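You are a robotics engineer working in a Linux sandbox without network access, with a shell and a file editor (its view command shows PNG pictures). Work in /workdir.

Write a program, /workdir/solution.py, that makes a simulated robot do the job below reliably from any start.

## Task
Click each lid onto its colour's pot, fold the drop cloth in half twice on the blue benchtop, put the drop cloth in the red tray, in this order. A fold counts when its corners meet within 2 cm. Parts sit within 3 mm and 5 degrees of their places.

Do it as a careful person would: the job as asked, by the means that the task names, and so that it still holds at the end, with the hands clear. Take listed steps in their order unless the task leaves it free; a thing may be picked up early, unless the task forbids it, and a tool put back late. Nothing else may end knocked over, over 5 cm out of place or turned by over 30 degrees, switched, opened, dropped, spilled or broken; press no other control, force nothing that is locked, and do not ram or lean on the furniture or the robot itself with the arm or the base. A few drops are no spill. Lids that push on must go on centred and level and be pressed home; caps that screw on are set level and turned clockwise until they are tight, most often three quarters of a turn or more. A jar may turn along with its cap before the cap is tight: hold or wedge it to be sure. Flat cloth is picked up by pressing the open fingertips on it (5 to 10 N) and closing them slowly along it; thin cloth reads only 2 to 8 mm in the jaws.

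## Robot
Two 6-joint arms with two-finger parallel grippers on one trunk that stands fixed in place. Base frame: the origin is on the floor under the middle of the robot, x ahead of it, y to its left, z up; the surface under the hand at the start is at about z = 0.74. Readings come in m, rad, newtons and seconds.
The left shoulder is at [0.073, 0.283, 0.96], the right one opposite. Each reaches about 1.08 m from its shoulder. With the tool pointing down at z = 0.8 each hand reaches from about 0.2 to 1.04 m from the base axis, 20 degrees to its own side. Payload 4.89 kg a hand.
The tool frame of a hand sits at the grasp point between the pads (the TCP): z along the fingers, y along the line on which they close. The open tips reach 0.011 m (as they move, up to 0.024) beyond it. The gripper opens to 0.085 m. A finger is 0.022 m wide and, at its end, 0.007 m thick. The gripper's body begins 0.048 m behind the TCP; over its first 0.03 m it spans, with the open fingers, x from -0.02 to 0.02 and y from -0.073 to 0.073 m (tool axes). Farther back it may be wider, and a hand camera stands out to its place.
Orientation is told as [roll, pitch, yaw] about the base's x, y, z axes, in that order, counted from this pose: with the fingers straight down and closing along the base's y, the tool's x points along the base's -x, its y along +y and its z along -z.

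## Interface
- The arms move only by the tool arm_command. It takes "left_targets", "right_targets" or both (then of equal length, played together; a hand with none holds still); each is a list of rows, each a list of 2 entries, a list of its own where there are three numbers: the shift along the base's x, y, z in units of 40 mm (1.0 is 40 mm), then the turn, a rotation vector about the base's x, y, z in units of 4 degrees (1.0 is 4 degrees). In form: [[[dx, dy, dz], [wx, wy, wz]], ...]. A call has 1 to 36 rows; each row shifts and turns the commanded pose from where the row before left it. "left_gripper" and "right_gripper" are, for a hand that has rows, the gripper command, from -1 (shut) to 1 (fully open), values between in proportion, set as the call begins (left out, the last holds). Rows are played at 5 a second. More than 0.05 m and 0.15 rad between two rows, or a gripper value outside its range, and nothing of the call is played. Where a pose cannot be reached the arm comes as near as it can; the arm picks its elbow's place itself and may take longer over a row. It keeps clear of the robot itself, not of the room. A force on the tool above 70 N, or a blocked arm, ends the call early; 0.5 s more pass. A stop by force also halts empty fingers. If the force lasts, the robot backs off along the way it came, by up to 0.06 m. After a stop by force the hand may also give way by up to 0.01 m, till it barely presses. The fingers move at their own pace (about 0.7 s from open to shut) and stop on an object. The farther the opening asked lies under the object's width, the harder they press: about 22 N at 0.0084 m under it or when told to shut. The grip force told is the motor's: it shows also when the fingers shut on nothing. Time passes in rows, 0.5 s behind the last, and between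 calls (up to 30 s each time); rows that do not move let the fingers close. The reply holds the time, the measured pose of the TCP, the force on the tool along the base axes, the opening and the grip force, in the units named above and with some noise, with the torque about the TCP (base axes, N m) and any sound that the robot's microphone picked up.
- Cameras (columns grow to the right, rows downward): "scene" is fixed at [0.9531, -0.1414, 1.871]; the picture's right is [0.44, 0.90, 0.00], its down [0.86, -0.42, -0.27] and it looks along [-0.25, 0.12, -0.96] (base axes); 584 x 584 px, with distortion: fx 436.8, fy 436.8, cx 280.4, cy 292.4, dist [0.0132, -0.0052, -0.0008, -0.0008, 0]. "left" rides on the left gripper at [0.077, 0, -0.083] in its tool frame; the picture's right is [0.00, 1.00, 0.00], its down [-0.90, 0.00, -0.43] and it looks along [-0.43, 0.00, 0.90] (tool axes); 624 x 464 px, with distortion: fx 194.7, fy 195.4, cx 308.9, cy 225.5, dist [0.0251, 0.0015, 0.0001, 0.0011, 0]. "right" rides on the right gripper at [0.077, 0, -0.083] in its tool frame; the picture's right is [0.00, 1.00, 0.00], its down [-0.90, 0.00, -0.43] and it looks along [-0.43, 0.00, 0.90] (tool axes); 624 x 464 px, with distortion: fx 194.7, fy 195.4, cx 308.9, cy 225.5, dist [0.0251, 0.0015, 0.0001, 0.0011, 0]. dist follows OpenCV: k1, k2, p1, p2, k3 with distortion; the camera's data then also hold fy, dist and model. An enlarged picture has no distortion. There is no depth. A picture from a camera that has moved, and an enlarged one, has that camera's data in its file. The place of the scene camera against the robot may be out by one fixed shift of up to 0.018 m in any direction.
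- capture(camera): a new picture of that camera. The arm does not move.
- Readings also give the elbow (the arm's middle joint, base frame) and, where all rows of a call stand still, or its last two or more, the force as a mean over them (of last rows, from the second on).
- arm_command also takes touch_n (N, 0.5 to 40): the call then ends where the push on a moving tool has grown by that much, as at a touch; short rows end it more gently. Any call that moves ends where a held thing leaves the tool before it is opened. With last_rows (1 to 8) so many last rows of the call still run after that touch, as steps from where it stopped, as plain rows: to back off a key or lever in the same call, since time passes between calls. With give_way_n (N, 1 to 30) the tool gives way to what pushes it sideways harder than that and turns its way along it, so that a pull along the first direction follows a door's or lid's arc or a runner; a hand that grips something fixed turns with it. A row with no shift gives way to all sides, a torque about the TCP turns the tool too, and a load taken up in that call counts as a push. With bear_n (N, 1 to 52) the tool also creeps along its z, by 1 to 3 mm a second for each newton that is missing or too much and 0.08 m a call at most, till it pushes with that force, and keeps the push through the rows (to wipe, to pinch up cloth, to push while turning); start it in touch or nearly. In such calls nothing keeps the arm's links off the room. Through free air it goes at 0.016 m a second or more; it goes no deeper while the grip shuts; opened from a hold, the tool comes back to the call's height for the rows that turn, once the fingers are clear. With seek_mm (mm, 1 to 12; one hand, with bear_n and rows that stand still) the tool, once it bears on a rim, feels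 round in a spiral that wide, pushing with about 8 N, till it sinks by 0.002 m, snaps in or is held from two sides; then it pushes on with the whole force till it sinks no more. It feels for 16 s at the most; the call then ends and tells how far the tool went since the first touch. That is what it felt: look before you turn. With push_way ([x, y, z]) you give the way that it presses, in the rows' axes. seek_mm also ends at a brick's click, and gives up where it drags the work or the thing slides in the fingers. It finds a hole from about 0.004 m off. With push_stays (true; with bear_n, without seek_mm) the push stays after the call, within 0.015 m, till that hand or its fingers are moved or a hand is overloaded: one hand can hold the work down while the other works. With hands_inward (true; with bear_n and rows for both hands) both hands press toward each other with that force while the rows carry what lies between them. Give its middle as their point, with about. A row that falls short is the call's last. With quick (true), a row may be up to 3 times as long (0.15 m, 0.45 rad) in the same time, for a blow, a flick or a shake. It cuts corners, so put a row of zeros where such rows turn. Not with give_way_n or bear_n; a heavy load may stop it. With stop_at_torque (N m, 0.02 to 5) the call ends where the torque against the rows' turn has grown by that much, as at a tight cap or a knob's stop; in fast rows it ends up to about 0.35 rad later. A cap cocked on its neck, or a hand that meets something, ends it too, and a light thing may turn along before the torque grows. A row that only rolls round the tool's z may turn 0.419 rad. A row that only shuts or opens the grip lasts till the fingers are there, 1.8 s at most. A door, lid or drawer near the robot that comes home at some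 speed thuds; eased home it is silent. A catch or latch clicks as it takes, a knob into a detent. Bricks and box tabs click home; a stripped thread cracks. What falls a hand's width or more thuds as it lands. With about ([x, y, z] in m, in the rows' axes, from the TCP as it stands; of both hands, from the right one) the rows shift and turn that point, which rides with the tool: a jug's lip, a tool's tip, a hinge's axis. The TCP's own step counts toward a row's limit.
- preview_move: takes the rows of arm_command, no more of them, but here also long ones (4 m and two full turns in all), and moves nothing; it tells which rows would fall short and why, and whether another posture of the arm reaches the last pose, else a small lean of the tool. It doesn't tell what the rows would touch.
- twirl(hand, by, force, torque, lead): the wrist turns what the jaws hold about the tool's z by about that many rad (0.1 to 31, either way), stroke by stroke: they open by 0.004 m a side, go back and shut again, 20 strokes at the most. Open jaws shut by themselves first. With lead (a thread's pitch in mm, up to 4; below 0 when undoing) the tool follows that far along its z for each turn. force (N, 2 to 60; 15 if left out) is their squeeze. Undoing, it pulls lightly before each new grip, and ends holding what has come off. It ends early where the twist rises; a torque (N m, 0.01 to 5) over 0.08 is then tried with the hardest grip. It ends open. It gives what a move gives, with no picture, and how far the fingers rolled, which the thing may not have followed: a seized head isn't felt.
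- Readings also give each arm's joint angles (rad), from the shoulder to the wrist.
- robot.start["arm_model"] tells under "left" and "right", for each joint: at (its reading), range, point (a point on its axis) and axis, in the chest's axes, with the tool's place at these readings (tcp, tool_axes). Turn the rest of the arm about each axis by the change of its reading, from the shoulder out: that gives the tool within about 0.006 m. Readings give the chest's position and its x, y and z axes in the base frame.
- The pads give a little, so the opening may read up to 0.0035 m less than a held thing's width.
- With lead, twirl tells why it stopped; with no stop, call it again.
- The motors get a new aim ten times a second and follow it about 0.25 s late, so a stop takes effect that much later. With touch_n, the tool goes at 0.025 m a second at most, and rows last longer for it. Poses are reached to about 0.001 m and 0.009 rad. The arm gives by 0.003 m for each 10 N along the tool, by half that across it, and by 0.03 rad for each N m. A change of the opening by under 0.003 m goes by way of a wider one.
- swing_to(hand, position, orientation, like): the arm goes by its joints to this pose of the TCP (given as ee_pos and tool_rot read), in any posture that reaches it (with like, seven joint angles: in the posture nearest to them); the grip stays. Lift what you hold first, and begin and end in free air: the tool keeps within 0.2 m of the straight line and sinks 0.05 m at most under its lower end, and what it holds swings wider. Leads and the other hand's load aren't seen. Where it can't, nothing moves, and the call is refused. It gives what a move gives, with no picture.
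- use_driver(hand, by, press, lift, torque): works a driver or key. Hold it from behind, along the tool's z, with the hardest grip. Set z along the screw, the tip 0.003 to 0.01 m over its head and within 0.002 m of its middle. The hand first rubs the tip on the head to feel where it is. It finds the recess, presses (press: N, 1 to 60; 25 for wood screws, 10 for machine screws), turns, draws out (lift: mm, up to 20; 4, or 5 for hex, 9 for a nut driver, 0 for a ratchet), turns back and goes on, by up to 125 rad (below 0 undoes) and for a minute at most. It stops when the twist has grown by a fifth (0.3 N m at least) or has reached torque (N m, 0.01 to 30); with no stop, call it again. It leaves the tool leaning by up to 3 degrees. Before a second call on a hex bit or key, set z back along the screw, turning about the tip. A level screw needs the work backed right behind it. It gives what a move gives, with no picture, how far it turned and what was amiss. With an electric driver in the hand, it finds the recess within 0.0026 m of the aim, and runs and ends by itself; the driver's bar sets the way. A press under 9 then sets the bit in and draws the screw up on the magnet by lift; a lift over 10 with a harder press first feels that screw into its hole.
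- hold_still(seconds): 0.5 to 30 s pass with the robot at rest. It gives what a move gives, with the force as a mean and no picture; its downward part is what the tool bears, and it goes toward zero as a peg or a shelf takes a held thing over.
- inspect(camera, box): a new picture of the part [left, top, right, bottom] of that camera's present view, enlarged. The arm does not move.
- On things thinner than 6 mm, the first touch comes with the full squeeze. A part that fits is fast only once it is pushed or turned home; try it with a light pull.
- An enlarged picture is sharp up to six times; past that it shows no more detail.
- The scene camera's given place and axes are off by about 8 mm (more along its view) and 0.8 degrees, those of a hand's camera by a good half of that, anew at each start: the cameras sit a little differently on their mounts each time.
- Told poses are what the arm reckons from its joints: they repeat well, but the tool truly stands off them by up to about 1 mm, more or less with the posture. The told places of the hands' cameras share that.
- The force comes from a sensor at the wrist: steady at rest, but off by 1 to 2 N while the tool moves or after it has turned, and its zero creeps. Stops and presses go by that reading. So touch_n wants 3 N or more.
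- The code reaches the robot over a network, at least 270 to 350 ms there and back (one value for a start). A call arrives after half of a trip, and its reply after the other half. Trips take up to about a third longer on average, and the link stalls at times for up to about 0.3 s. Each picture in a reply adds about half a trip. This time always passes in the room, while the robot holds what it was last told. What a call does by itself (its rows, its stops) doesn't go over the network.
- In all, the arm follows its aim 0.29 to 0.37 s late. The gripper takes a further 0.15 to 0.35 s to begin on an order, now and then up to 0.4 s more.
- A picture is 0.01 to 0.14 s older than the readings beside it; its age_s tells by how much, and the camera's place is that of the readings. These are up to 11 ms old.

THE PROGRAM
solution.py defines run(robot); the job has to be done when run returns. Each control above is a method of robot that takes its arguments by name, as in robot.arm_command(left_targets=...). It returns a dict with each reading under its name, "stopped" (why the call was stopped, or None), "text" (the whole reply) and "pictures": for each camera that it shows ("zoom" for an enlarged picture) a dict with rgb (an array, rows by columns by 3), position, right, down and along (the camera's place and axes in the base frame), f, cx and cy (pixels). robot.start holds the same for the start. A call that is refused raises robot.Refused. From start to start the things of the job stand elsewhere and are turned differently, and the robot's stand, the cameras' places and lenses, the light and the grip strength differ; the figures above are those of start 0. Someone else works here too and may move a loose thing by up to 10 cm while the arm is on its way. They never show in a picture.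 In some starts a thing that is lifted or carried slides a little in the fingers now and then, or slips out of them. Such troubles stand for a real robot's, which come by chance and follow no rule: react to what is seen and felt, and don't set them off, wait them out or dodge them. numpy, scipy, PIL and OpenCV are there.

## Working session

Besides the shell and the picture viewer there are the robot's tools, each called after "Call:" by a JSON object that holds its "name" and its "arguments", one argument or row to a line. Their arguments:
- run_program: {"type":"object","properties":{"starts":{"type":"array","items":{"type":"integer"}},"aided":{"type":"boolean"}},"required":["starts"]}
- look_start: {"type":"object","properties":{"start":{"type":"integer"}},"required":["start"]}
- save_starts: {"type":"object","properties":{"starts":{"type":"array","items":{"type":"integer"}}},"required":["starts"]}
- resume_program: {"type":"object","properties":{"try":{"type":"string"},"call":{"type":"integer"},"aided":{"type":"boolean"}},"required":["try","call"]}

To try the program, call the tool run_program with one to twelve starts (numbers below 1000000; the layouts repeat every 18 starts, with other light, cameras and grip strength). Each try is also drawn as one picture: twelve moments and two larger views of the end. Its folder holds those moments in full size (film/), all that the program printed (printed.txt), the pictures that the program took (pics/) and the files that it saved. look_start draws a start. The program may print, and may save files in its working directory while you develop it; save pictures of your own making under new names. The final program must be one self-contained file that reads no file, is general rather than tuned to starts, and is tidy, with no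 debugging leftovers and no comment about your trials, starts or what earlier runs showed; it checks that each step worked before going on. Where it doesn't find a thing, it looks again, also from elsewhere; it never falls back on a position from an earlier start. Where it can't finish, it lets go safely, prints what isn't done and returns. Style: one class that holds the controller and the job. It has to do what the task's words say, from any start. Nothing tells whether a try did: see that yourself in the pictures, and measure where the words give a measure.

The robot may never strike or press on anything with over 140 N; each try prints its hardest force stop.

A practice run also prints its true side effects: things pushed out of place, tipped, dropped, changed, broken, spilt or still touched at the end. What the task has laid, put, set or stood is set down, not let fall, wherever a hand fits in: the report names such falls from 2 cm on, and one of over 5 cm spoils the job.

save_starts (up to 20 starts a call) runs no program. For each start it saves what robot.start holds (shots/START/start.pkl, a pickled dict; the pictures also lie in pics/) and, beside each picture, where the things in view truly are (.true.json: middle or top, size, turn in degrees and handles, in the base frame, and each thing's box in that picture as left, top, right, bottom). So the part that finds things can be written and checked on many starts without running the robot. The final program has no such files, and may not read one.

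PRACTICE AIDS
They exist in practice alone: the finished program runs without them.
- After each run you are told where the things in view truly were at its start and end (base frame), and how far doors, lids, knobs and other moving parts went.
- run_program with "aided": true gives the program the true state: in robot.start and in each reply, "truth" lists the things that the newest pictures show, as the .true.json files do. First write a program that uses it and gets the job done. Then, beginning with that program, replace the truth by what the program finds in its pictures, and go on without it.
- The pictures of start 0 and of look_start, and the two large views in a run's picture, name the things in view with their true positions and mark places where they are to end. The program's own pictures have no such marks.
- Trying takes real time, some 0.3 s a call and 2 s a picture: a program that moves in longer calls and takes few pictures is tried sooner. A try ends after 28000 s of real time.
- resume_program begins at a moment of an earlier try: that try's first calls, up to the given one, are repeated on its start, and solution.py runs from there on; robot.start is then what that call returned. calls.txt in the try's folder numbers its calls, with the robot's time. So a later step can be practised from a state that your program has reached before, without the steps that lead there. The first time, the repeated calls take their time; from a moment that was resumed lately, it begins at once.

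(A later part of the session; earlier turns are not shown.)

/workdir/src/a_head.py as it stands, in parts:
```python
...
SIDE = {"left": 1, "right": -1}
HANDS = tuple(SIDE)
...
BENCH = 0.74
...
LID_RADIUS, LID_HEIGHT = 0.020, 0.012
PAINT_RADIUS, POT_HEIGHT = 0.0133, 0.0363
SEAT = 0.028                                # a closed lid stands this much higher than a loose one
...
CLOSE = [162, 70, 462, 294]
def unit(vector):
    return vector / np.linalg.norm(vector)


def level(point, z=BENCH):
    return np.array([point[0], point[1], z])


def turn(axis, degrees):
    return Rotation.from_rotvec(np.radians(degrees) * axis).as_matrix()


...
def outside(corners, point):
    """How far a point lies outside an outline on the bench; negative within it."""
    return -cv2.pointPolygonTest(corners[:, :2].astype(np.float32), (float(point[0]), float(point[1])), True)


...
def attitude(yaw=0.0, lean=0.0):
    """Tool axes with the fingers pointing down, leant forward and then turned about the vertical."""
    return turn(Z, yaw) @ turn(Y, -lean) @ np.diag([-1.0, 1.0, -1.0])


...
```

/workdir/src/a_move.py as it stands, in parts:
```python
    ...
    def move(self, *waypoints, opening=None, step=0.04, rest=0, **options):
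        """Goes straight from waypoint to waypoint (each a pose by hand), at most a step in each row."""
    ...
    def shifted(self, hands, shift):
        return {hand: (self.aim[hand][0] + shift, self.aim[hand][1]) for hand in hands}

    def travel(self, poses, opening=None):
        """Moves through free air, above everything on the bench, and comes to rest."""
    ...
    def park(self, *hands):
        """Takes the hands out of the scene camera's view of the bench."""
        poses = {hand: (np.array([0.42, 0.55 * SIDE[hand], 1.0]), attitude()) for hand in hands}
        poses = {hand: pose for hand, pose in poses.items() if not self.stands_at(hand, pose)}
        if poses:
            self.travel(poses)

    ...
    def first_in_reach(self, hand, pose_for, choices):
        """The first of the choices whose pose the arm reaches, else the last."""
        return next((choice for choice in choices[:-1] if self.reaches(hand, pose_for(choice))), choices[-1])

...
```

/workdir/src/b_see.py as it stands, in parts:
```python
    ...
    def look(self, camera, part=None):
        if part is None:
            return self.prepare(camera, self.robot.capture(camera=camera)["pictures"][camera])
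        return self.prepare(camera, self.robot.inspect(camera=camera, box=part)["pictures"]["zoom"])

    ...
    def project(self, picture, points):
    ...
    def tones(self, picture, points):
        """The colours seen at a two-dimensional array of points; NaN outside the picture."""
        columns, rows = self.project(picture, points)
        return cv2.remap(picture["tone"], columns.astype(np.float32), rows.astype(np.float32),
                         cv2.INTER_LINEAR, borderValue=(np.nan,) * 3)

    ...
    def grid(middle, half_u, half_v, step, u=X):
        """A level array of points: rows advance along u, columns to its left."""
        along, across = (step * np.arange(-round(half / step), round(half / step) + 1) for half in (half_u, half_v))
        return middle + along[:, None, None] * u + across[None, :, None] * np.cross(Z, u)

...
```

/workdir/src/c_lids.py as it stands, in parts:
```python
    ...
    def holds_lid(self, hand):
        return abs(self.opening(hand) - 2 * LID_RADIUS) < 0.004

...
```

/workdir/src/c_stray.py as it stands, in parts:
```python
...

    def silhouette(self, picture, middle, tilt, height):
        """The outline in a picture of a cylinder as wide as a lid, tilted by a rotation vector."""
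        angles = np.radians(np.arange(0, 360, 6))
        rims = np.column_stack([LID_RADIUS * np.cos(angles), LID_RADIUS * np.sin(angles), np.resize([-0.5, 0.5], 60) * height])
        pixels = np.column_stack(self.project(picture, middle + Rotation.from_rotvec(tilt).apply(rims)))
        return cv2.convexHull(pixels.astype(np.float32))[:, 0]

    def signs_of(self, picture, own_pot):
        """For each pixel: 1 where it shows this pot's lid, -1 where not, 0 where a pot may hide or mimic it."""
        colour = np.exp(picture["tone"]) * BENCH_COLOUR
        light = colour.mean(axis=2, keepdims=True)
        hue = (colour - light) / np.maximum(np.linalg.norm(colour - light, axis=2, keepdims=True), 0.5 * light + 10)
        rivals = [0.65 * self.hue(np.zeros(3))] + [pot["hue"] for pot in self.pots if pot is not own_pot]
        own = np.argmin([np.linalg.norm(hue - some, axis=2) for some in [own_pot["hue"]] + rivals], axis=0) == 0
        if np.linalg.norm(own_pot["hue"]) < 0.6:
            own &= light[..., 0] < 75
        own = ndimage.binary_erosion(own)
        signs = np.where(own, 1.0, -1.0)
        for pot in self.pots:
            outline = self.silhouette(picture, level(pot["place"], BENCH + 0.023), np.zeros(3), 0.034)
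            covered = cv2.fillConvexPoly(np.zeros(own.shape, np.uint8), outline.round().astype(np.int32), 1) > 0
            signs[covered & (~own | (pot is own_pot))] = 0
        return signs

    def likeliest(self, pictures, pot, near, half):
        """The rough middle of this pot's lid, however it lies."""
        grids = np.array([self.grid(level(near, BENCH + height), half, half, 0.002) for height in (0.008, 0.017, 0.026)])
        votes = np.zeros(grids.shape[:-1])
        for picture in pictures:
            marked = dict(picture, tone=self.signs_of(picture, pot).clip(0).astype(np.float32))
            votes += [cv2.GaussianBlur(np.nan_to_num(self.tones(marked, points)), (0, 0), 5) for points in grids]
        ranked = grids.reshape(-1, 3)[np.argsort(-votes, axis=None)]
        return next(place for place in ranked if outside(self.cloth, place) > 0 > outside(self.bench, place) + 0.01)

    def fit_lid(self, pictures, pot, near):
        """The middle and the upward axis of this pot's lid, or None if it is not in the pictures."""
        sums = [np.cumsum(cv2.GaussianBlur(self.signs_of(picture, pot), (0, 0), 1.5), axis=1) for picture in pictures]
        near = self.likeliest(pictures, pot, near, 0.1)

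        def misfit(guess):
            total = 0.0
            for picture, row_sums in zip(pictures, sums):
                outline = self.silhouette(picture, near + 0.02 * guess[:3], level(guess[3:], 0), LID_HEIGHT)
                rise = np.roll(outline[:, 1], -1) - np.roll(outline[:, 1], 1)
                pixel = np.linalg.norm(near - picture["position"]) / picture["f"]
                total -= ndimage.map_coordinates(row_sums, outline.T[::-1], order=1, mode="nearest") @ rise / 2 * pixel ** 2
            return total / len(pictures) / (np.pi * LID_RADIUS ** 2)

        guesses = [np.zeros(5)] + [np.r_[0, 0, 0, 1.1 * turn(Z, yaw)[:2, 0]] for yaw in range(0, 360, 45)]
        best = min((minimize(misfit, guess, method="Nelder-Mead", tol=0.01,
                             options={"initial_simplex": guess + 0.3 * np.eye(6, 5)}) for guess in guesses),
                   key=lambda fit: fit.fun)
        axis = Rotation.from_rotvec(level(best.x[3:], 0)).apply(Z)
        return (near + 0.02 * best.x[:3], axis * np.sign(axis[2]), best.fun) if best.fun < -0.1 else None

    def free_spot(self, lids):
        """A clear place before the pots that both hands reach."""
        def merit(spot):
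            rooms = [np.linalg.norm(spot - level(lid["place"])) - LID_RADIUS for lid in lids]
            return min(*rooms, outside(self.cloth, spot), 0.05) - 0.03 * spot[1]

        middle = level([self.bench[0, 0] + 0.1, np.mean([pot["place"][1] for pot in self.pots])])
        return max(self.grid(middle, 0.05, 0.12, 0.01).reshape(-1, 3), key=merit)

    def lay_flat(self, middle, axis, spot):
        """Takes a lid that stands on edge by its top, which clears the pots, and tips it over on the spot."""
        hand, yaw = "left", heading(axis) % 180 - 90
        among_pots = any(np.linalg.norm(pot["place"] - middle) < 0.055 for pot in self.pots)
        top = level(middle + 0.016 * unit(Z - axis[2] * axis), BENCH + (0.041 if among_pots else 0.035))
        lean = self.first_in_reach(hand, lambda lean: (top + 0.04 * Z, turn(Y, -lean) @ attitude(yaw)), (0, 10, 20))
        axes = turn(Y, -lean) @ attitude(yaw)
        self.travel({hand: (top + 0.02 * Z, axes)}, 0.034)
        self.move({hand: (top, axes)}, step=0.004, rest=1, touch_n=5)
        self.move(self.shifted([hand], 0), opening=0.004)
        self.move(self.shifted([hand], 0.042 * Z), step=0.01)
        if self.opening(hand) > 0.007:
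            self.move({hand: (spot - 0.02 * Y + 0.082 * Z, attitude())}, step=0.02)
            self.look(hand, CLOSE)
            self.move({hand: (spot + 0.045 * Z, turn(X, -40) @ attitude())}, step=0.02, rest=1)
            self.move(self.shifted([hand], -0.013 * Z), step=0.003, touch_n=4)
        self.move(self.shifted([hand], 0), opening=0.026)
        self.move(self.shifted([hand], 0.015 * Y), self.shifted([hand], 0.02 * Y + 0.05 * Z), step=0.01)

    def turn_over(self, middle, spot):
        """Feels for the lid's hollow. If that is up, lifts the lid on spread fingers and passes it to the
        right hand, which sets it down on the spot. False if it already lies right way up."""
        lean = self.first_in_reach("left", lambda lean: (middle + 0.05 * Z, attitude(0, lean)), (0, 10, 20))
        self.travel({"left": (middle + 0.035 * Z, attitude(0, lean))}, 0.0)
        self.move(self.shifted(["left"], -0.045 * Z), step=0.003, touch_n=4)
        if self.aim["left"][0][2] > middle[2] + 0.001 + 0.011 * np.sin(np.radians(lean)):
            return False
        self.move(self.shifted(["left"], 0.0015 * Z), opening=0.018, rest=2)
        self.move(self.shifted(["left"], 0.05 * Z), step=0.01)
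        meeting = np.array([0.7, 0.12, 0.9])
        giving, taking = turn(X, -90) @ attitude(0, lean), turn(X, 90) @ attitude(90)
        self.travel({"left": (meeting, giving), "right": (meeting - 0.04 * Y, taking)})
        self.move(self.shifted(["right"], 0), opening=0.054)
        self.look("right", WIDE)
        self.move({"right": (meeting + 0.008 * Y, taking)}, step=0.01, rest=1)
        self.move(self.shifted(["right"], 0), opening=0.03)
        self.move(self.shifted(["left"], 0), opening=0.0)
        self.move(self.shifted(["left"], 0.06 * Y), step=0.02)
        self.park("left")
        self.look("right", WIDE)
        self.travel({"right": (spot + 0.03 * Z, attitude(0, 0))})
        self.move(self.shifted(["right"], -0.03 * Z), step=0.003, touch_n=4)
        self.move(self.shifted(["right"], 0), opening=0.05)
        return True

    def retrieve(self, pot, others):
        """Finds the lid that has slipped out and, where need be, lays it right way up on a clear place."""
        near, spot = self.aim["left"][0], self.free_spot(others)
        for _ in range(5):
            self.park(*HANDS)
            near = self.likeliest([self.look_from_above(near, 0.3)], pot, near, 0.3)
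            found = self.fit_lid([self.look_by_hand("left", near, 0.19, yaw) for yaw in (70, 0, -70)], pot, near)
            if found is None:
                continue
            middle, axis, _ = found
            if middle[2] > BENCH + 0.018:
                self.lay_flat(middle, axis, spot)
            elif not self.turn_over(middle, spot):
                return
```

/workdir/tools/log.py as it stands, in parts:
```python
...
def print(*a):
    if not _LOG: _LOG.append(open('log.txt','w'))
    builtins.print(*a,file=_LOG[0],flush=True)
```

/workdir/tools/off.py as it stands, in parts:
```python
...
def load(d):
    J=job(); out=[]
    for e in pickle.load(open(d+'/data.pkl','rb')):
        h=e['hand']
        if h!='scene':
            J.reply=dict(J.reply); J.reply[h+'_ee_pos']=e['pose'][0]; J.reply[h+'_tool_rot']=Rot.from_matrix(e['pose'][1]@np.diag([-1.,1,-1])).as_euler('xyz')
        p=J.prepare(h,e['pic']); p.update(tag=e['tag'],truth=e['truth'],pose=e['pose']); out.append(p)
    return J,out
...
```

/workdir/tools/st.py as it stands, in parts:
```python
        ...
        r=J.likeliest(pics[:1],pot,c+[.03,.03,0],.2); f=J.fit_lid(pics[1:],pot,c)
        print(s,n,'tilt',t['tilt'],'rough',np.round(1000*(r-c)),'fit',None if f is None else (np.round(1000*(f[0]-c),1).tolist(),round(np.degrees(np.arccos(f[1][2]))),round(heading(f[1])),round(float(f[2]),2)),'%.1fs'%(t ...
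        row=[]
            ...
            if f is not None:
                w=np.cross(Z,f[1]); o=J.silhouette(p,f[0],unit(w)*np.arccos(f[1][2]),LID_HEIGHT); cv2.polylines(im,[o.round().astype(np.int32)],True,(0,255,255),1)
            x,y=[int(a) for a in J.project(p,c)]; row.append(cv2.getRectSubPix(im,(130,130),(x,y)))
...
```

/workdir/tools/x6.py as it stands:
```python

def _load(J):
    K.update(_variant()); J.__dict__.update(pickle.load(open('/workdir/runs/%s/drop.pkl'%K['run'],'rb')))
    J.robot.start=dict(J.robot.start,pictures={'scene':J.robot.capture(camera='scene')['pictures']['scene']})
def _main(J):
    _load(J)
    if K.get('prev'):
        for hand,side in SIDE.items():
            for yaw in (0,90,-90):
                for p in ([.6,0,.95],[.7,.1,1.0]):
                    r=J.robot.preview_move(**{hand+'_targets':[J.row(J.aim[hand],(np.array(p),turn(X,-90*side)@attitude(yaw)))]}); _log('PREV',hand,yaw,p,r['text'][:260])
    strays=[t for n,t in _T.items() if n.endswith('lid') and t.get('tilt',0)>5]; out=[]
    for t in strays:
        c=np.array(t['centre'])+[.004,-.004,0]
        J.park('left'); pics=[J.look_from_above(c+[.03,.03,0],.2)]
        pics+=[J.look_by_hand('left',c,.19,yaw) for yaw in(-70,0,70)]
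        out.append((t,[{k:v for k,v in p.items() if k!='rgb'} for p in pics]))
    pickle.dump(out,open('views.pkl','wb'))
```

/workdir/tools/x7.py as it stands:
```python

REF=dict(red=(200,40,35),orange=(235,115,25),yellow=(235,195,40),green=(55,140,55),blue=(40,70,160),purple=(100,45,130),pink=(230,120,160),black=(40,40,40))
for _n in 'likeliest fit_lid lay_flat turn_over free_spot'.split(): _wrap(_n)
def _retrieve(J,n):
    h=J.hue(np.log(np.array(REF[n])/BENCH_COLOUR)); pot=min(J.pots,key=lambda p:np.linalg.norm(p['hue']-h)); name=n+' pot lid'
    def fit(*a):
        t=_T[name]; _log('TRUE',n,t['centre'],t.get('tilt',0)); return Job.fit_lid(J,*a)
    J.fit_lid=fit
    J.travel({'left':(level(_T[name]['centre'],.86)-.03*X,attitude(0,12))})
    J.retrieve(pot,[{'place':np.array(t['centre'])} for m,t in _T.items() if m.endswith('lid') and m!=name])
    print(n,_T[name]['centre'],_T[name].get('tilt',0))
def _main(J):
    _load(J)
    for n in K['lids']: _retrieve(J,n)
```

```bash
cd /workdir && grep -v "inspect\|likeliest" runs/053_*/log.txt | sed 's/; the commanded pose is now the measured one//; s/F\[[^]]*\]//g' | cut -c1-210 | head -90
```

```text
START 04:55:13
VARIANT {'run': '047_start243', 'lids': ['green', 'blue']}
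1 capture scene 
2 204.5  l n7 [0.7407, 0.143, 0.8839]  g22 op 0.0000 
=> free_spot [0.622, 0.0648, 0.74] 
3 208.8  l n17 [0.4199, 0.55, 1.0244]  g22 op 0.0000 
5 preview every row is in reach
6 214.2  l n17 [0.7806, 0.1671, 0.8535]  g22 op 0.0000 
8 preview every row is in reach
9 218.7  l n13 [0.7986, 0.141, 0.8536]  g22 op 0.0000 
11 preview every row is in reach
12 223.2  l n13 [0.7803, 0.1153, 0.8537]  g22 op 0.0000 
TRUE green [0.775, 0.143, 0.746] 180
=> fit_lid [[0.775, 0.1417, 0.7462], [0.2951, -0.0281, 0.955], -1.0961] 
15 228.4  l n13 [0.7746, 0.1418, 0.8058]  g22 op 0.0000 
16 232.5 {'touch_n': 4} l n16 [0.7742, 0.1417, 0.7663]  g20 op 0.0000 stopped in row 16 (left hand): the force on the tool changed by as much as was asked; the commanded pose now lies on the row's line, as far 
17 234.1  l n3 [0.7751, 0.1419, 0.7679]  g0 op 0.0188 
18 236.3  l n6 [0.775, 0.1417, 0.8176]  g0 op 0.0188 
19 242.4  l n20 [0.6991, 0.1453, 0.9]  g0 op 0.0188 r n20 [0.6991, 0.0564, 0.9059]  g23 op 0.0000 the right forearm leant on something, up to 111 N 
20 244.7  l n2 [0.7004, 0.1442, 0.8996]  g0 op 0.0188 r n2 [0.7003, 0.0554, 0.9071]  g24 op 0.0000 the right forearm leant on something, up to 158 N 
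21 246.6  r n1 [0.7017, 0.0556, 0.9071]  g0 op 0.0540 the right forearm leant on something, up to 170 N 
23 249.0  r n6 [0.7061, 0.0865, 0.9078]  g0 op 0.0540 the right forearm leant on something, up to 191 N hardest press of base, trunk or arm so far: 44 N stops so far: 1 stopped in row 6 (right hand): the arm wa
24 251.6  r n1 [0.7073, 0.085, 0.9082]  g0 op 0.0300 the right forearm leant on something, up to 60 N hardest press of base, trunk or arm so far: 44 N stops so far: 1 
25 254.6  l n1 [0.7007, 0.1446, 0.9]  g23 op 0.0000 the right forearm leant on something, up to 39 N hardest press of base, trunk or arm so far: 44 N stops so far: 1 
26 256.4  l n4 [0.7008, 0.2046, 0.9001]  g23 op 0.0000 the right forearm leant on something, up to 39 N hardest press of base, trunk or arm so far: 44 N stops so far: 1 
27 260.6  l n16 [0.4212, 0.5502, 1.024]  g23 op 0.0000 the right forearm leant on something, up to 42 N heard: thud, thud, thud hardest press of base, trunk or arm so far: 44 N stops so far: 1 
29 267.1  r n20 [0.623, 0.0638, 0.7975]  g0 op 0.0300 the right forearm leant on something, up to 35 N hardest press of base, trunk or arm so far: 44 N stops so far: 1 
30 268.4  r n2 [0.6223, 0.0649, 0.7944]  g0 op 0.0300 hardest press of base, trunk or arm so far: 44 N stops so far: 1 
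31 271.6 {'touch_n': 4} r n11 [0.622, 0.0647, 0.7647]  g0 op 0.0300 hardest press of base, trunk or arm so far: 44 N stops so far: 1 
32 273.1  r n1 [0.6221, 0.0647, 0.7649]  g0 op 0.0500 hardest press of base, trunk or arm so far: 44 N stops so far: 1 
=> turn_over True 
33 279.2  l n21 [0.4213, 0.5507, 1.0235]  g24 op 0.0000 r n21 [0.4196, -0.5502, 1.0254]  g0 op 0.0500 hardest press of base, trunk or arm so far: 44 N stops so far: 1 
36 284.9  l n19 [0.5932, -0.0106, 0.8523]  g23 op 0.0000 hardest press of base, trunk or arm so far: 44 N stops so far: 1 
39 289.4  l n13 [0.6118, -0.0362, 0.8523]  g23 op 0.0000 hardest press of base, trunk or arm so far: 44 N stops so far: 1 
42 293.8  l n13 [0.5934, -0.0621, 0.8526]  g23 op 0.0000 hardest press of base, trunk or arm so far: 44 N stops so far: 1 
TRUE green [0.39, 0.091, 0.006] 0
=> fit_lid None 
44 301.2  l n20 [0.4213, 0.5498, 1.0237]  g23 op 0.0000 hardest press of base, trunk or arm so far: 44 N stops so far: 1 
47 307.0  l n19 [0.5932, -0.0111, 0.8525]  g23 op 0.0000 hardest press of base, trunk or arm so far: 44 N stops so far: 1 
50 311.4  l n13 [0.6119, -0.0364, 0.8525]  g24 op 0.0000 hardest press of base, trunk or arm so far: 44 N stops so far: 1 
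53 316.0  l n13 [0.5937, -0.063, 0.8525]  g23 op 0.0000 hardest press of base, trunk or arm so far: 44 N stops so far: 1 
TRUE green [0.39, 0.091, 0.006] 0
=> fit_lid None 
55 323.2  l n20 [0.4209, 0.5503, 1.0232]  g24 op 0.0000 hardest press of base, trunk or arm so far: 44 N stops so far: 1 
58 329.0  l n19 [0.5935, -0.0115, 0.8521]  g24 op 0.0000 hardest press of base, trunk or arm so far: 44 N stops so far: 1 
61 333.3  l n13 [0.6116, -0.0374, 0.8523]  g23 op 0.0000 hardest press of base, trunk or arm so far: 44 N stops so far: 1 
64 337.8  l n13 [0.5933, -0.0633, 0.8525]  g23 op 0.0000 hardest press of base, trunk or arm so far: 44 N stops so far: 1 
TRUE green [0.39, 0.091, 0.006] 0
=> fit_lid None 
66 345.6  l n20 [0.4211, 0.5494, 1.0231]  g24 op 0.0000 hardest press of base, trunk or arm so far: 44 N stops so far: 1 
69 351.4  l n19 [0.5931, -0.012, 0.8525]  g23 op 0.0000 hardest press of base, trunk or arm so far: 44 N stops so far: 1 
72 355.9  l n13 [0.6115, -0.0378, 0.852]  g24 op 0.0000 hardest press of base, trunk or arm so far: 44 N stops so far: 1 
75 360.4  l n13 [0.5933, -0.0638, 0.8524]  g23 op 0.0000 hardest press of base, trunk or arm so far: 44 N stops so far: 1 
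TRUE green [0.39, 0.091, 0.006] 0
=> fit_lid None 
77 366.3  l n13 [0.8402, 0.1824, 0.8822]  g23 op 0.0000 hardest press of base, trunk or arm so far: 44 N stops so far: 1 
78 367.7  l n2 [0.8386, 0.1826, 0.8842]  g23 op 0.0000 hardest press of base, trunk or arm so far: 44 N stops so far: 1 
=> free_spot [0.622, 0.0648, 0.74] 
79 372.3  l n18 [0.42, 0.55, 1.0245]  g24 op 0.0000 hardest press of base, trunk or arm so far: 44 N stops so far: 1 
82 377.9  l n18 [0.8795, 0.2214, 0.8532]  g23 op 0.0000 hardest press of base, trunk or arm so far: 44 N stops so far: 1 
85 382.3  l n13 [0.8977, 0.195, 0.8535]  g23 op 0.0000 hardest press of base, trunk or arm so far: 44 N stops so far: 1 
88 386.9  l n13 [0.8799, 0.169, 0.8531]  g24 op 0.0000 hardest press of base, trunk or arm so far: 44 N stops so far: 1 
TRUE blue [0.874, 0.183, 0.766] 90
=> fit_lid [[0.8751, 0.1801, 0.7684], [0.1766, 0.9813, 0.0769], -0.406] 
91 392.4  l n12 [0.8744, 0.1787, 0.8256]  g0 op 0.0340 hardest press of base, trunk or arm so far: 44 N stops so far: 1 
92 394.8 {'touch_n': 5} l n7 [0.8748, 0.1789, 0.8056]  g0 op 0.0340 hardest press of base, trunk or arm so far: 44 N stops so far: 1 
93 396.4  l n1 [0.8748, 0.1789, 0.8057]  g22 op 0.0125 hardest press of base, trunk or arm so far: 44 N stops so far: 1 
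94 398.4  l n5 [0.8748, 0.1789, 0.8473]  g22 op 0.0125 hardest press of base, trunk or arm so far: 44 N stops so far: 1 
95 402.3  l n15 [0.6218, 0.0455, 0.846]  g23 op 0.0125 hardest press of base, trunk or arm so far: 44 N stops so far: 1 
97 405.2  l n7 [0.6213, 0.0805, 0.8034]  g22 op 0.0125 hardest press of base, trunk or arm so far: 44 N stops so far: 1 
98 407.2 {'touch_n': 4} l n5 [0.6216, 0.0807, 0.7908]  g22 op 0.0125 hardest press of base, trunk or arm so far: 44 N stops so far: 1 
99 408.8  l n1 [0.6215, 0.0809, 0.7899]  g0 op 0.0265 hardest press of base, trunk or arm so far: 44 N stops so far: 1 
100 411.3  l n8 [0.6216, 0.1014, 0.8396]  g0 op 0.0265 hardest press of base, trunk or arm so far: 44 N stops so far: 1 
=> lay_flat None 
101 415.6  l n17 [0.4195, 0.5504, 1.0239]  g0 op 0.0265 hardest press of base, trunk or arm so far: 44 N stops so far: 1 
104 421.8  l n17 [0.6252, 0.093, 0.8529]  g21 op 0.0000 hardest press of base, trunk or arm so far: 44 N stops so far: 1 
107 426.2  l n13 [0.6439, 0.0671, 0.8532]  g22 op 0.0000 hardest press of base, trunk or arm so far: 44 N stops so far: 1 
110 430.7  l n13 [0.625, 0.0407, 0.8527]  g22 op 0.0000 hardest press of base, trunk or arm so far: 44 N stops so far: 1 
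TRUE blue [0.619, 0.071, 0.746] 0
=> fit_lid [[0.6177, 0.0698, 0.7457], [-0.0147, -0.2571, 0.9663], -1.1721] 
113 435.8  l n13 [0.6176, 0.0696, 0.8046]  g22 op 0.0000 hardest press of base, trunk or arm so far: 44 N stops so far: 1 
114 439.3 {'touch_n': 4} l n16 [0.618, 0.0694, 0.7752]  g20 op 0.0000 hardest press of base, trunk or arm so far: 44 N stops so far: 1 stopped in row 13 (left hand): the force on the tool changed by as much as 
=> turn_over False 
END 05:00:56
```

```bash
cd /workdir && ls runs/053_*/film runs/053_*/pics/*.png | xargs -n1 basename | tr '\n' ' '; ./py - <<'E'
import pickle,numpy as np
s=pickle.load(open('/workdir/shots/0/start.pkl','rb')); m=s['arm_model']['right']
print(str(m)[:1300])
E
```

```text
139_zoom.png 140_scene.png 143_zoom.png 147_zoom.png 150_zoom.png 153_zoom.png 164_zoom.png 171_zoom.png 178_zoom.png 181_zoom.png 185_zoom.png 188_zoom.png 190_zoom.png 194_zoom.png 197_zoom.png 200_zoom.png 203_zoom.png 206_zoom.png 209_zoom.png 212_zoom.png 215_zoom.png 218_zoom.png 221_zoom.png 224_zoom.png 229_zoom.png 232_zoom.png 235_zoom.png 239_zoom.png 246_zoom.png 253_zoom.png 256_zoom.png 259_zoom.png 263_zoom.png film: 00_201s.png 01_202s.png 02_228s.png 03_242s.png 04_256s.png 05_289s.png 06_307s.png 07_346s.png 08_366s.png 09_387s.png 10_431s.png 11_440s.png {'at': [0.04939, 0.30124, 0.0, 1.41878, 1.71967, 1.57045, 0.04957], 'range': [[-2.96706, 2.96706], [-1.65806, 1.95477], [0.0, 0.0], [0.03491, 2.86234], [-1.15192, 4.76475], [-2.96706, 2.96706], [-3.05433, 3.05433]], 'point': [[0.06, -0.42, 0.0], [0.0532, -0.2822, 0.0], [0.0532, -0.2822, 0.0], [0.1856, -0.4068, 0.4059], [0.5728, -0.3877, 0.3476], [0.5665, -0.2608, 0.3476], [0.6663, -0.2559, 0.2475]], 'axis': [[0.0, 0.0, 1.0], [-0.0493, 0.9988, 0.0], [0.0, 0.0, 0.0], [-0.0493, 0.9988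, 0.0], [0.0493, -0.9988, 0.0], [-0.9988, -0.0493, 0.0003], [-0.0003, 0.0003, -1.0]], 'slides': [False, False, False, False, False, False, False], 'tcp': [0.6663, -0.2558, 0.1055], 'tool_axes': [[-1.0, 0.0003, 0.0003], [0.0003, 1.0, 0.0003], [-0.0003, 0.0003, -1.0]]}
```

View /workdir/runs/053_start243/film.png

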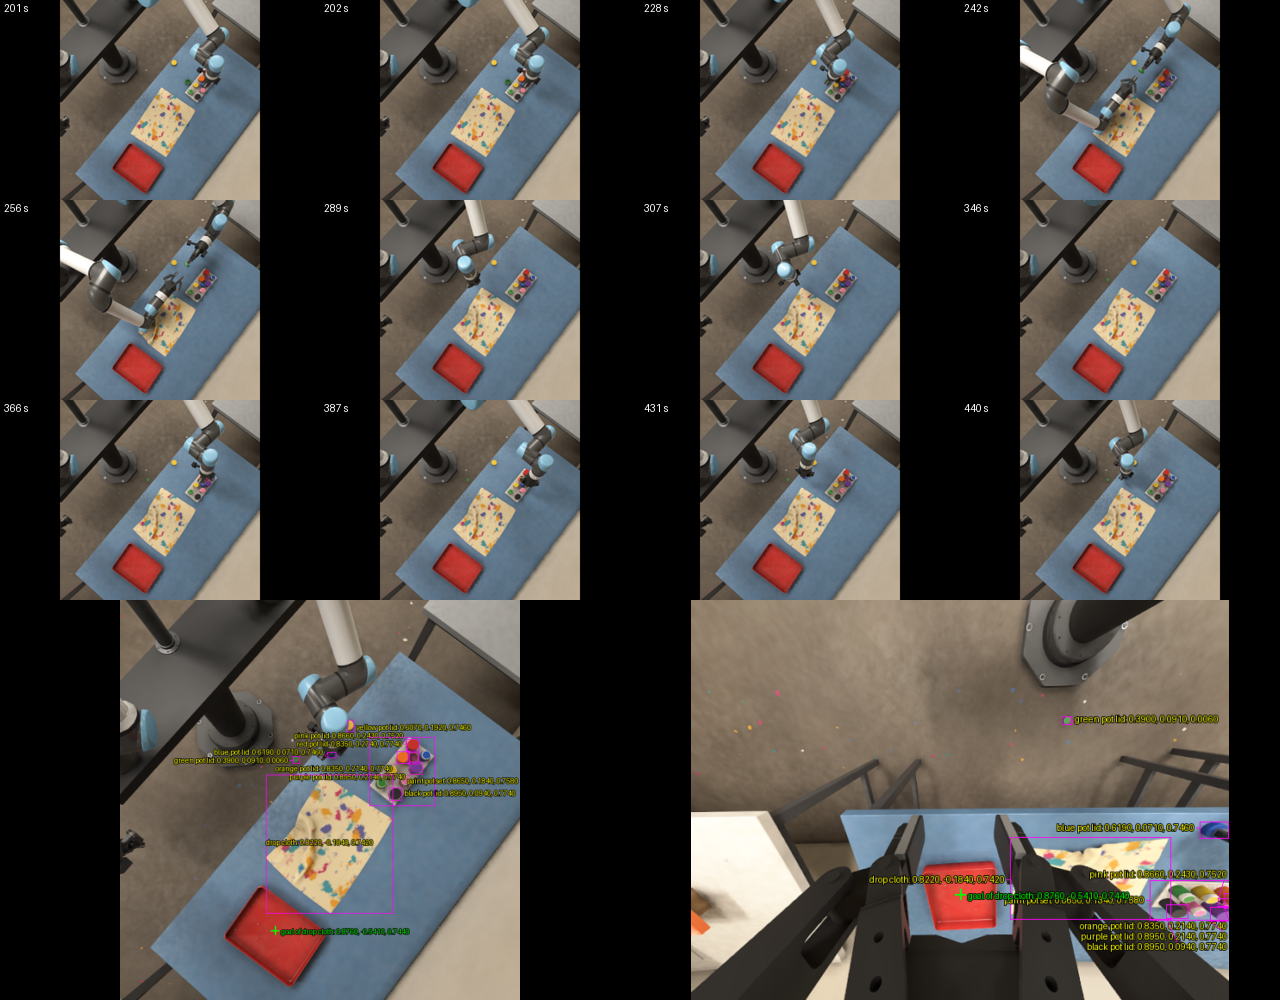

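```bash
cd /workdir && python3 - <<'E'
p='src/c_stray.py'; s=open(p).read()
s=s.replace('        own = ndimage.binary_erosion(own)\n','')
s=s.replace('signs[covered & (~own | (pot is own_pot))] = 0','signs[covered & (~own | (pot is own_pot))] = -0.1')
a,b=s.index('    def likeliest'),s.index('    def free_spot')
s=s[:a]+'''    def likeliest(self, pictures, pot, near, half):
        """The rough place of this pot's lid, however it lies."""
        points = self.grid(level(near, BENCH + 0.018), half, half, 0.002)
        votes = sum(np.nan_to_num(self.tones(dict(picture, tone=self.signs_of(picture, pot)), points)).clip(0)
                    for picture in pictures)
        votes = cv2.GaussianBlur(votes, (0, 0), 5) - 0.3 * np.linalg.norm(points - near, axis=2)
        ranked = points.reshape(-1, 3)[np.argsort(-votes, axis=None)]
        return next(place for place in ranked if outside(self.cloth, place) > 0 > outside(self.bench, place) + 0.01)

    def fit_lid(self, pictures, pot, near):
        """The middle and the upward axis of this pot's lid, which rests on the bench or the pots' base, or None."""
        sums = [np.cumsum(cv2.GaussianBlur(self.signs_of(picture, pot), (0, 0), 1.5), axis=1) for picture in pictures]
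        near = self.likeliest(pictures, pot, near, 0.1)

        def lying(guess):
            axes = Rotation.from_rotvec(level(guess[3:], 0)).as_matrix()
            height = LID_RADIUS * np.linalg.norm(axes[:2, 2]) + LID_HEIGHT / 2 * abs(axes[2, 2])
            return level(near + 0.02 * guess[:3], BENCH + POT_BASE * (1 + np.sin(3 * guess[2])) / 2 + height), axes

        def misfit(guess):
            area = 0.0
            for picture, row_sums in zip(pictures, sums):
                outline = self.silhouette(picture, *lying(guess), LID_HEIGHT)
                rises = (np.roll(outline[:, 1], -1) - np.roll(outline[:, 1], 1)) / 2
                pixel = np.linalg.norm(near - picture["position"]) / picture["f"]
                area += ndimage.map_coordinates(row_sums, outline.T[::-1], order=1, mode="nearest") @ rises * pixel ** 2
            return -area / len(pictures) / (np.pi * LID_RADIUS ** 2)

        guesses = [np.zeros(5)] + [np.r_[0, 0, 0, 1.1 * turn(Z, yaw)[:2, 0]] for yaw in range(0, 360, 45)]
        best = min((minimize(misfit, guess, method="Nelder-Mead", tol=0.01,
                             options={"initial_simplex": guess + 0.3 * np.eye(6, 5)}) for guess in guesses),
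                   key=lambda fit: fit.fun)
        middle, axes = lying(best.x)
        return (middle, axes[:, 2] * np.sign(axes[2, 2])) if best.fun < -0.15 else None

'''+s[b:]
a,b=s.index('    def silhouette'),s.index('    def signs_of')
s=s[:a]+'''    def silhouette(self, picture, middle, axes, height):
        """The outline in a picture of a cylinder as wide as a lid."""
        angles = np.radians(np.arange(0, 360, 6))
        rims = np.column_stack([np.cos(angles), np.sin(angles), np.resize([-0.5, 0.5], len(angles))])
        pixels = self.project(picture, middle + rims * [LID_RADIUS + 0.0007, LID_RADIUS + 0.0007, height + 0.0014] @ axes.T)
        return cv2.convexHull(np.column_stack(pixels).astype(np.float32))[:, 0]

'''+s[b:]
s=s.replace('BENCH + 0.023), np.zeros(3), 0.034)','BENCH + 0.023), np.eye(3), 0.034)')
a,b=s.index('    def turn_over'),s.index('    def retrieve')
s=s[:a]+'''    def turn_over(self, middle, spot):
        """Feels for the lid's hollow. If that is up, lifts the lid on spread fingers and passes it to the
        right hand, which sets it down on the spot. False if it already lies right way up."""
        lean = self.first_in_reach("left", lambda lean: (middle + 0.05 * Z, attitude(0, lean)), (0, 10, 20))
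        self.travel({"left": (middle + 0.035 * Z, attitude(0, lean))}, 0.0)
        self.move(self.shifted(["left"], -0.045 * Z), step=0.003, touch_n=4)
        if self.aim["left"][0][2] > middle[2] + 0.011 * np.sin(np.radians(lean)):
            self.move(self.shifted(["left"], 0.05 * Z), step=0.02)
            return False
        self.move(self.shifted(["left"], 0.0015 * Z), opening=0.018, rest=2)
        self.move(self.shifted(["left"], 0.06 * Z), step=0.01)
        meeting, swing = np.array([0.75, 0.18, BENCH + 0.29]), turn(Z, -10 - lean)     # a wrist hangs 0.17 m lower
        giving, taking, way = swing @ turn(X, -90) @ attitude(0, lean), swing @ turn(X, 90) @ attitude(90), swing @ Y
        self.move({"left": (meeting, attitude(0, lean))})
        if (self.travel({"left": (meeting, giving), "right": (meeting - 0.06 * way, taking)})
                and self.move({"right": (meeting - 0.02 * way, taking)}, opening=0.054, step=0.01)
                and self.move({"right": (meeting + 0.008 * way, taking)}, step=0.005, rest=1, touch_n=8)):
            self.move(self.shifted(["right"], 0), opening=0.03)
        holder, other = ("right", "left") if self.holds_lid("right") else HANDS
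        loose = {"left": 0.0, "right": 0.054}
        self.move(self.shifted([other], 0), opening=loose[other])
        self.move(self.shifted([other], 0.08 * SIDE[other] * way), step=0.02)
        self.park(other)
        self.move({holder: (meeting, attitude())}, {holder: (spot + 0.03 * Z, attitude())}, rest=1)
        self.move(self.shifted([holder], -0.03 * Z), step=0.003, touch_n=4)
        self.move(self.shifted([holder], 0), opening=loose[holder])
        return True

'''+s[b:]
s=s.replace('middle, axis, _ = found','middle, axis = found').replace('            self.look(hand, CLOSE)\n','')
open(p,'w').write(s)
p='src/a_head.py'; s=open(p).read()
s=s.replace('PAINT_RADIUS, POT_HEIGHT = 0.0133, 0.0363','PAINT_RADIUS, POT_HEIGHT, POT_BASE = 0.0133, 0.0363, 0.006')
open(p,'w').write(s)
p='tools/st.py'; s=open(p).read()
s=s.replace(',round(float(f[2]),2))',')').replace('unit(w)*np.arccos(f[1][2]),LID','turn(unit(w),np.degrees(np.arccos(f[1][2]))),LID')
open(p,'w').write(s)
E
./py tools/st.py
echo '[{"run":"047_start243","lids":["green","pink"]}]' > tools/queue.json
./mk tools/dev.py tools/x0.py tools/x6.py tools/x7.py
```

```text
235 orange tilt 117 rough [ 4. -2. -8.] fit ([2.1, 0.1, -0.8], 63, -164) 1.0s
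235 purple tilt 90 rough [ 4.  4. -8.] fit ([2.4, 3.7, -1.3], 83, 114) 0.9s
235 pink tilt 120 rough [ 6. -0. -8.] fit ([2.4, 2.1, -0.7], 62, -46) 0.9s
242 red tilt 180 rough [ 4.  0. 12.] fit ([1.4, 0.9, 0.2], 1, -91) 1.0s
242 yellow tilt 180 rough [ 4. -0. 12.] fit ([-0.9, 0.7, 3.9], 11, -13) 1.0s
242 green tilt 180 rough [6. 4. 6.] fit ([0.4, 1.4, 9.3], 37, -20) 0.9s
243 green tilt 180 rough [-4. -4. 12.] fit ([-0.2, -1.2, 0.0], 0, 25) 0.9s
243 blue tilt 90 rough [-4. 10. -8.] fit ([0.7, -2.2, 0.2], 88, 79) 1.0s
243 pink tilt 180 rough [-6.  0.  6.] fit ([0.2, -0.7, 7.9], 38, 12) 0.8s
246 green tilt 180 rough [-2. -2. 12.] fit ([0.3, -0.0, 0.0], 0, -107) 0.9s
246 blue tilt 170 rough [-2.  0.  9.] fit ([0.2, 0.2, 4.0], 22, -22) 0.9s
246 pink tilt 51 rough [ 0.  6. -7.] fit ([-2.4, 0.4, -0.8], 53, 51) 0.9s
247 blue tilt 180 rough [ 2. -6. 12.] fit ([0.8, -0.9, 0.0], 0, -108) 0.9s
247 purple tilt 180 rough [ 2. -4. 12.] fit ([1.7, -1.1, 0.0], 0, 164) 1.0s
247 black tilt 180 rough [ 4. -6. 12.] fit ([2.0, -1.1, 0.0], 0, -144) 0.9s
1132 solution.py
```

Call:
{"name": "resume_program", "arguments": {
  "try": "047_start243",
  "call": 111,
  "aided": true
}}

```text
start 243: the program ran to its end; ended at 492 s after 133 calls; force stops 0; side effects: none; picture: runs/054_start243/film.png
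truly, at the start (base frame, m): red pot lid middle [0.739, 0.282, 0.746], turned 44.0 degrees; orange pot lid middle [0.662, 0.086, 0.746], turned -109.0 degrees; yellow pot lid middle [0.607, 0.192, 0.746], turned 15.0 degrees; green pot lid middle [0.834, 0.391, 0.746], turned 146.0 degrees; blue pot lid middle [0.638, 0.279, 0.746], turned -44.0 degrees; purple pot lid middle [0.764, 0.169, 0.746], turned 1.0 degrees; pink pot lid middle [0.751, 0.443, 0.746], turned 40.0 degrees; black pot lid middle [0.751, 0.08, 0.746], turned -91.0 degrees; drop cloth middle [0.82, -0.191, 0.741], its own corners [[0.651, -0.009, 0.741], [0.692, -0.404, 0.741], [0.987, -0.37, 0.741], [0.947, 0.016, 0.741]], 100% lying open; blue benchtop top [0.935, -0.15, 0.74], turned 0.0 degrees; cloth tray top [0.876, -0.541, 0.744], turned -86.0 degrees; paint pot set middle [0.865, 0.185, 0.758], turned -90.0 degrees
truly, at the end (base frame, m): red pot lid middle [0.835, 0.275, 0.774], turned 44.0 degrees; orange pot lid middle [0.835, 0.215, 0.774], turned -108.0 degrees; yellow pot lid middle [0.607, 0.192, 0.746], turned 15.0 degrees; green pot lid middle [0.747, 0.179, 0.746], turned 14.0 degrees; blue pot lid middle [0.874, 0.183, 0.766], turned 0.0 degrees; purple pot lid middle [0.895, 0.215, 0.774], turned 1.0 degrees; pink pot lid middle [0.764, 0.186, 0.755], turned -158.0 degrees; black pot lid middle [0.895, 0.095, 0.774], turned -91.0 degrees; drop cloth middle [0.82, -0.191, 0.741], its own corners [[0.651, -0.009, 0.741], [0.692, -0.404, 0.741], [0.987, -0.37, 0.741], [0.947, 0.016, 0.741]], 100% lying open; blue benchtop top [0.935, -0.15, 0.74], turned 0.0 degrees; cloth tray top [0.876, -0.541, 0.744], turned -86.0 degrees; paint pot set middle [0.865, 0.185, 0.758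], turned -90.0 degrees
green [0.744, 0.177, 0.746] 0
pink [0.761, 0.184, 0.755] 29
```

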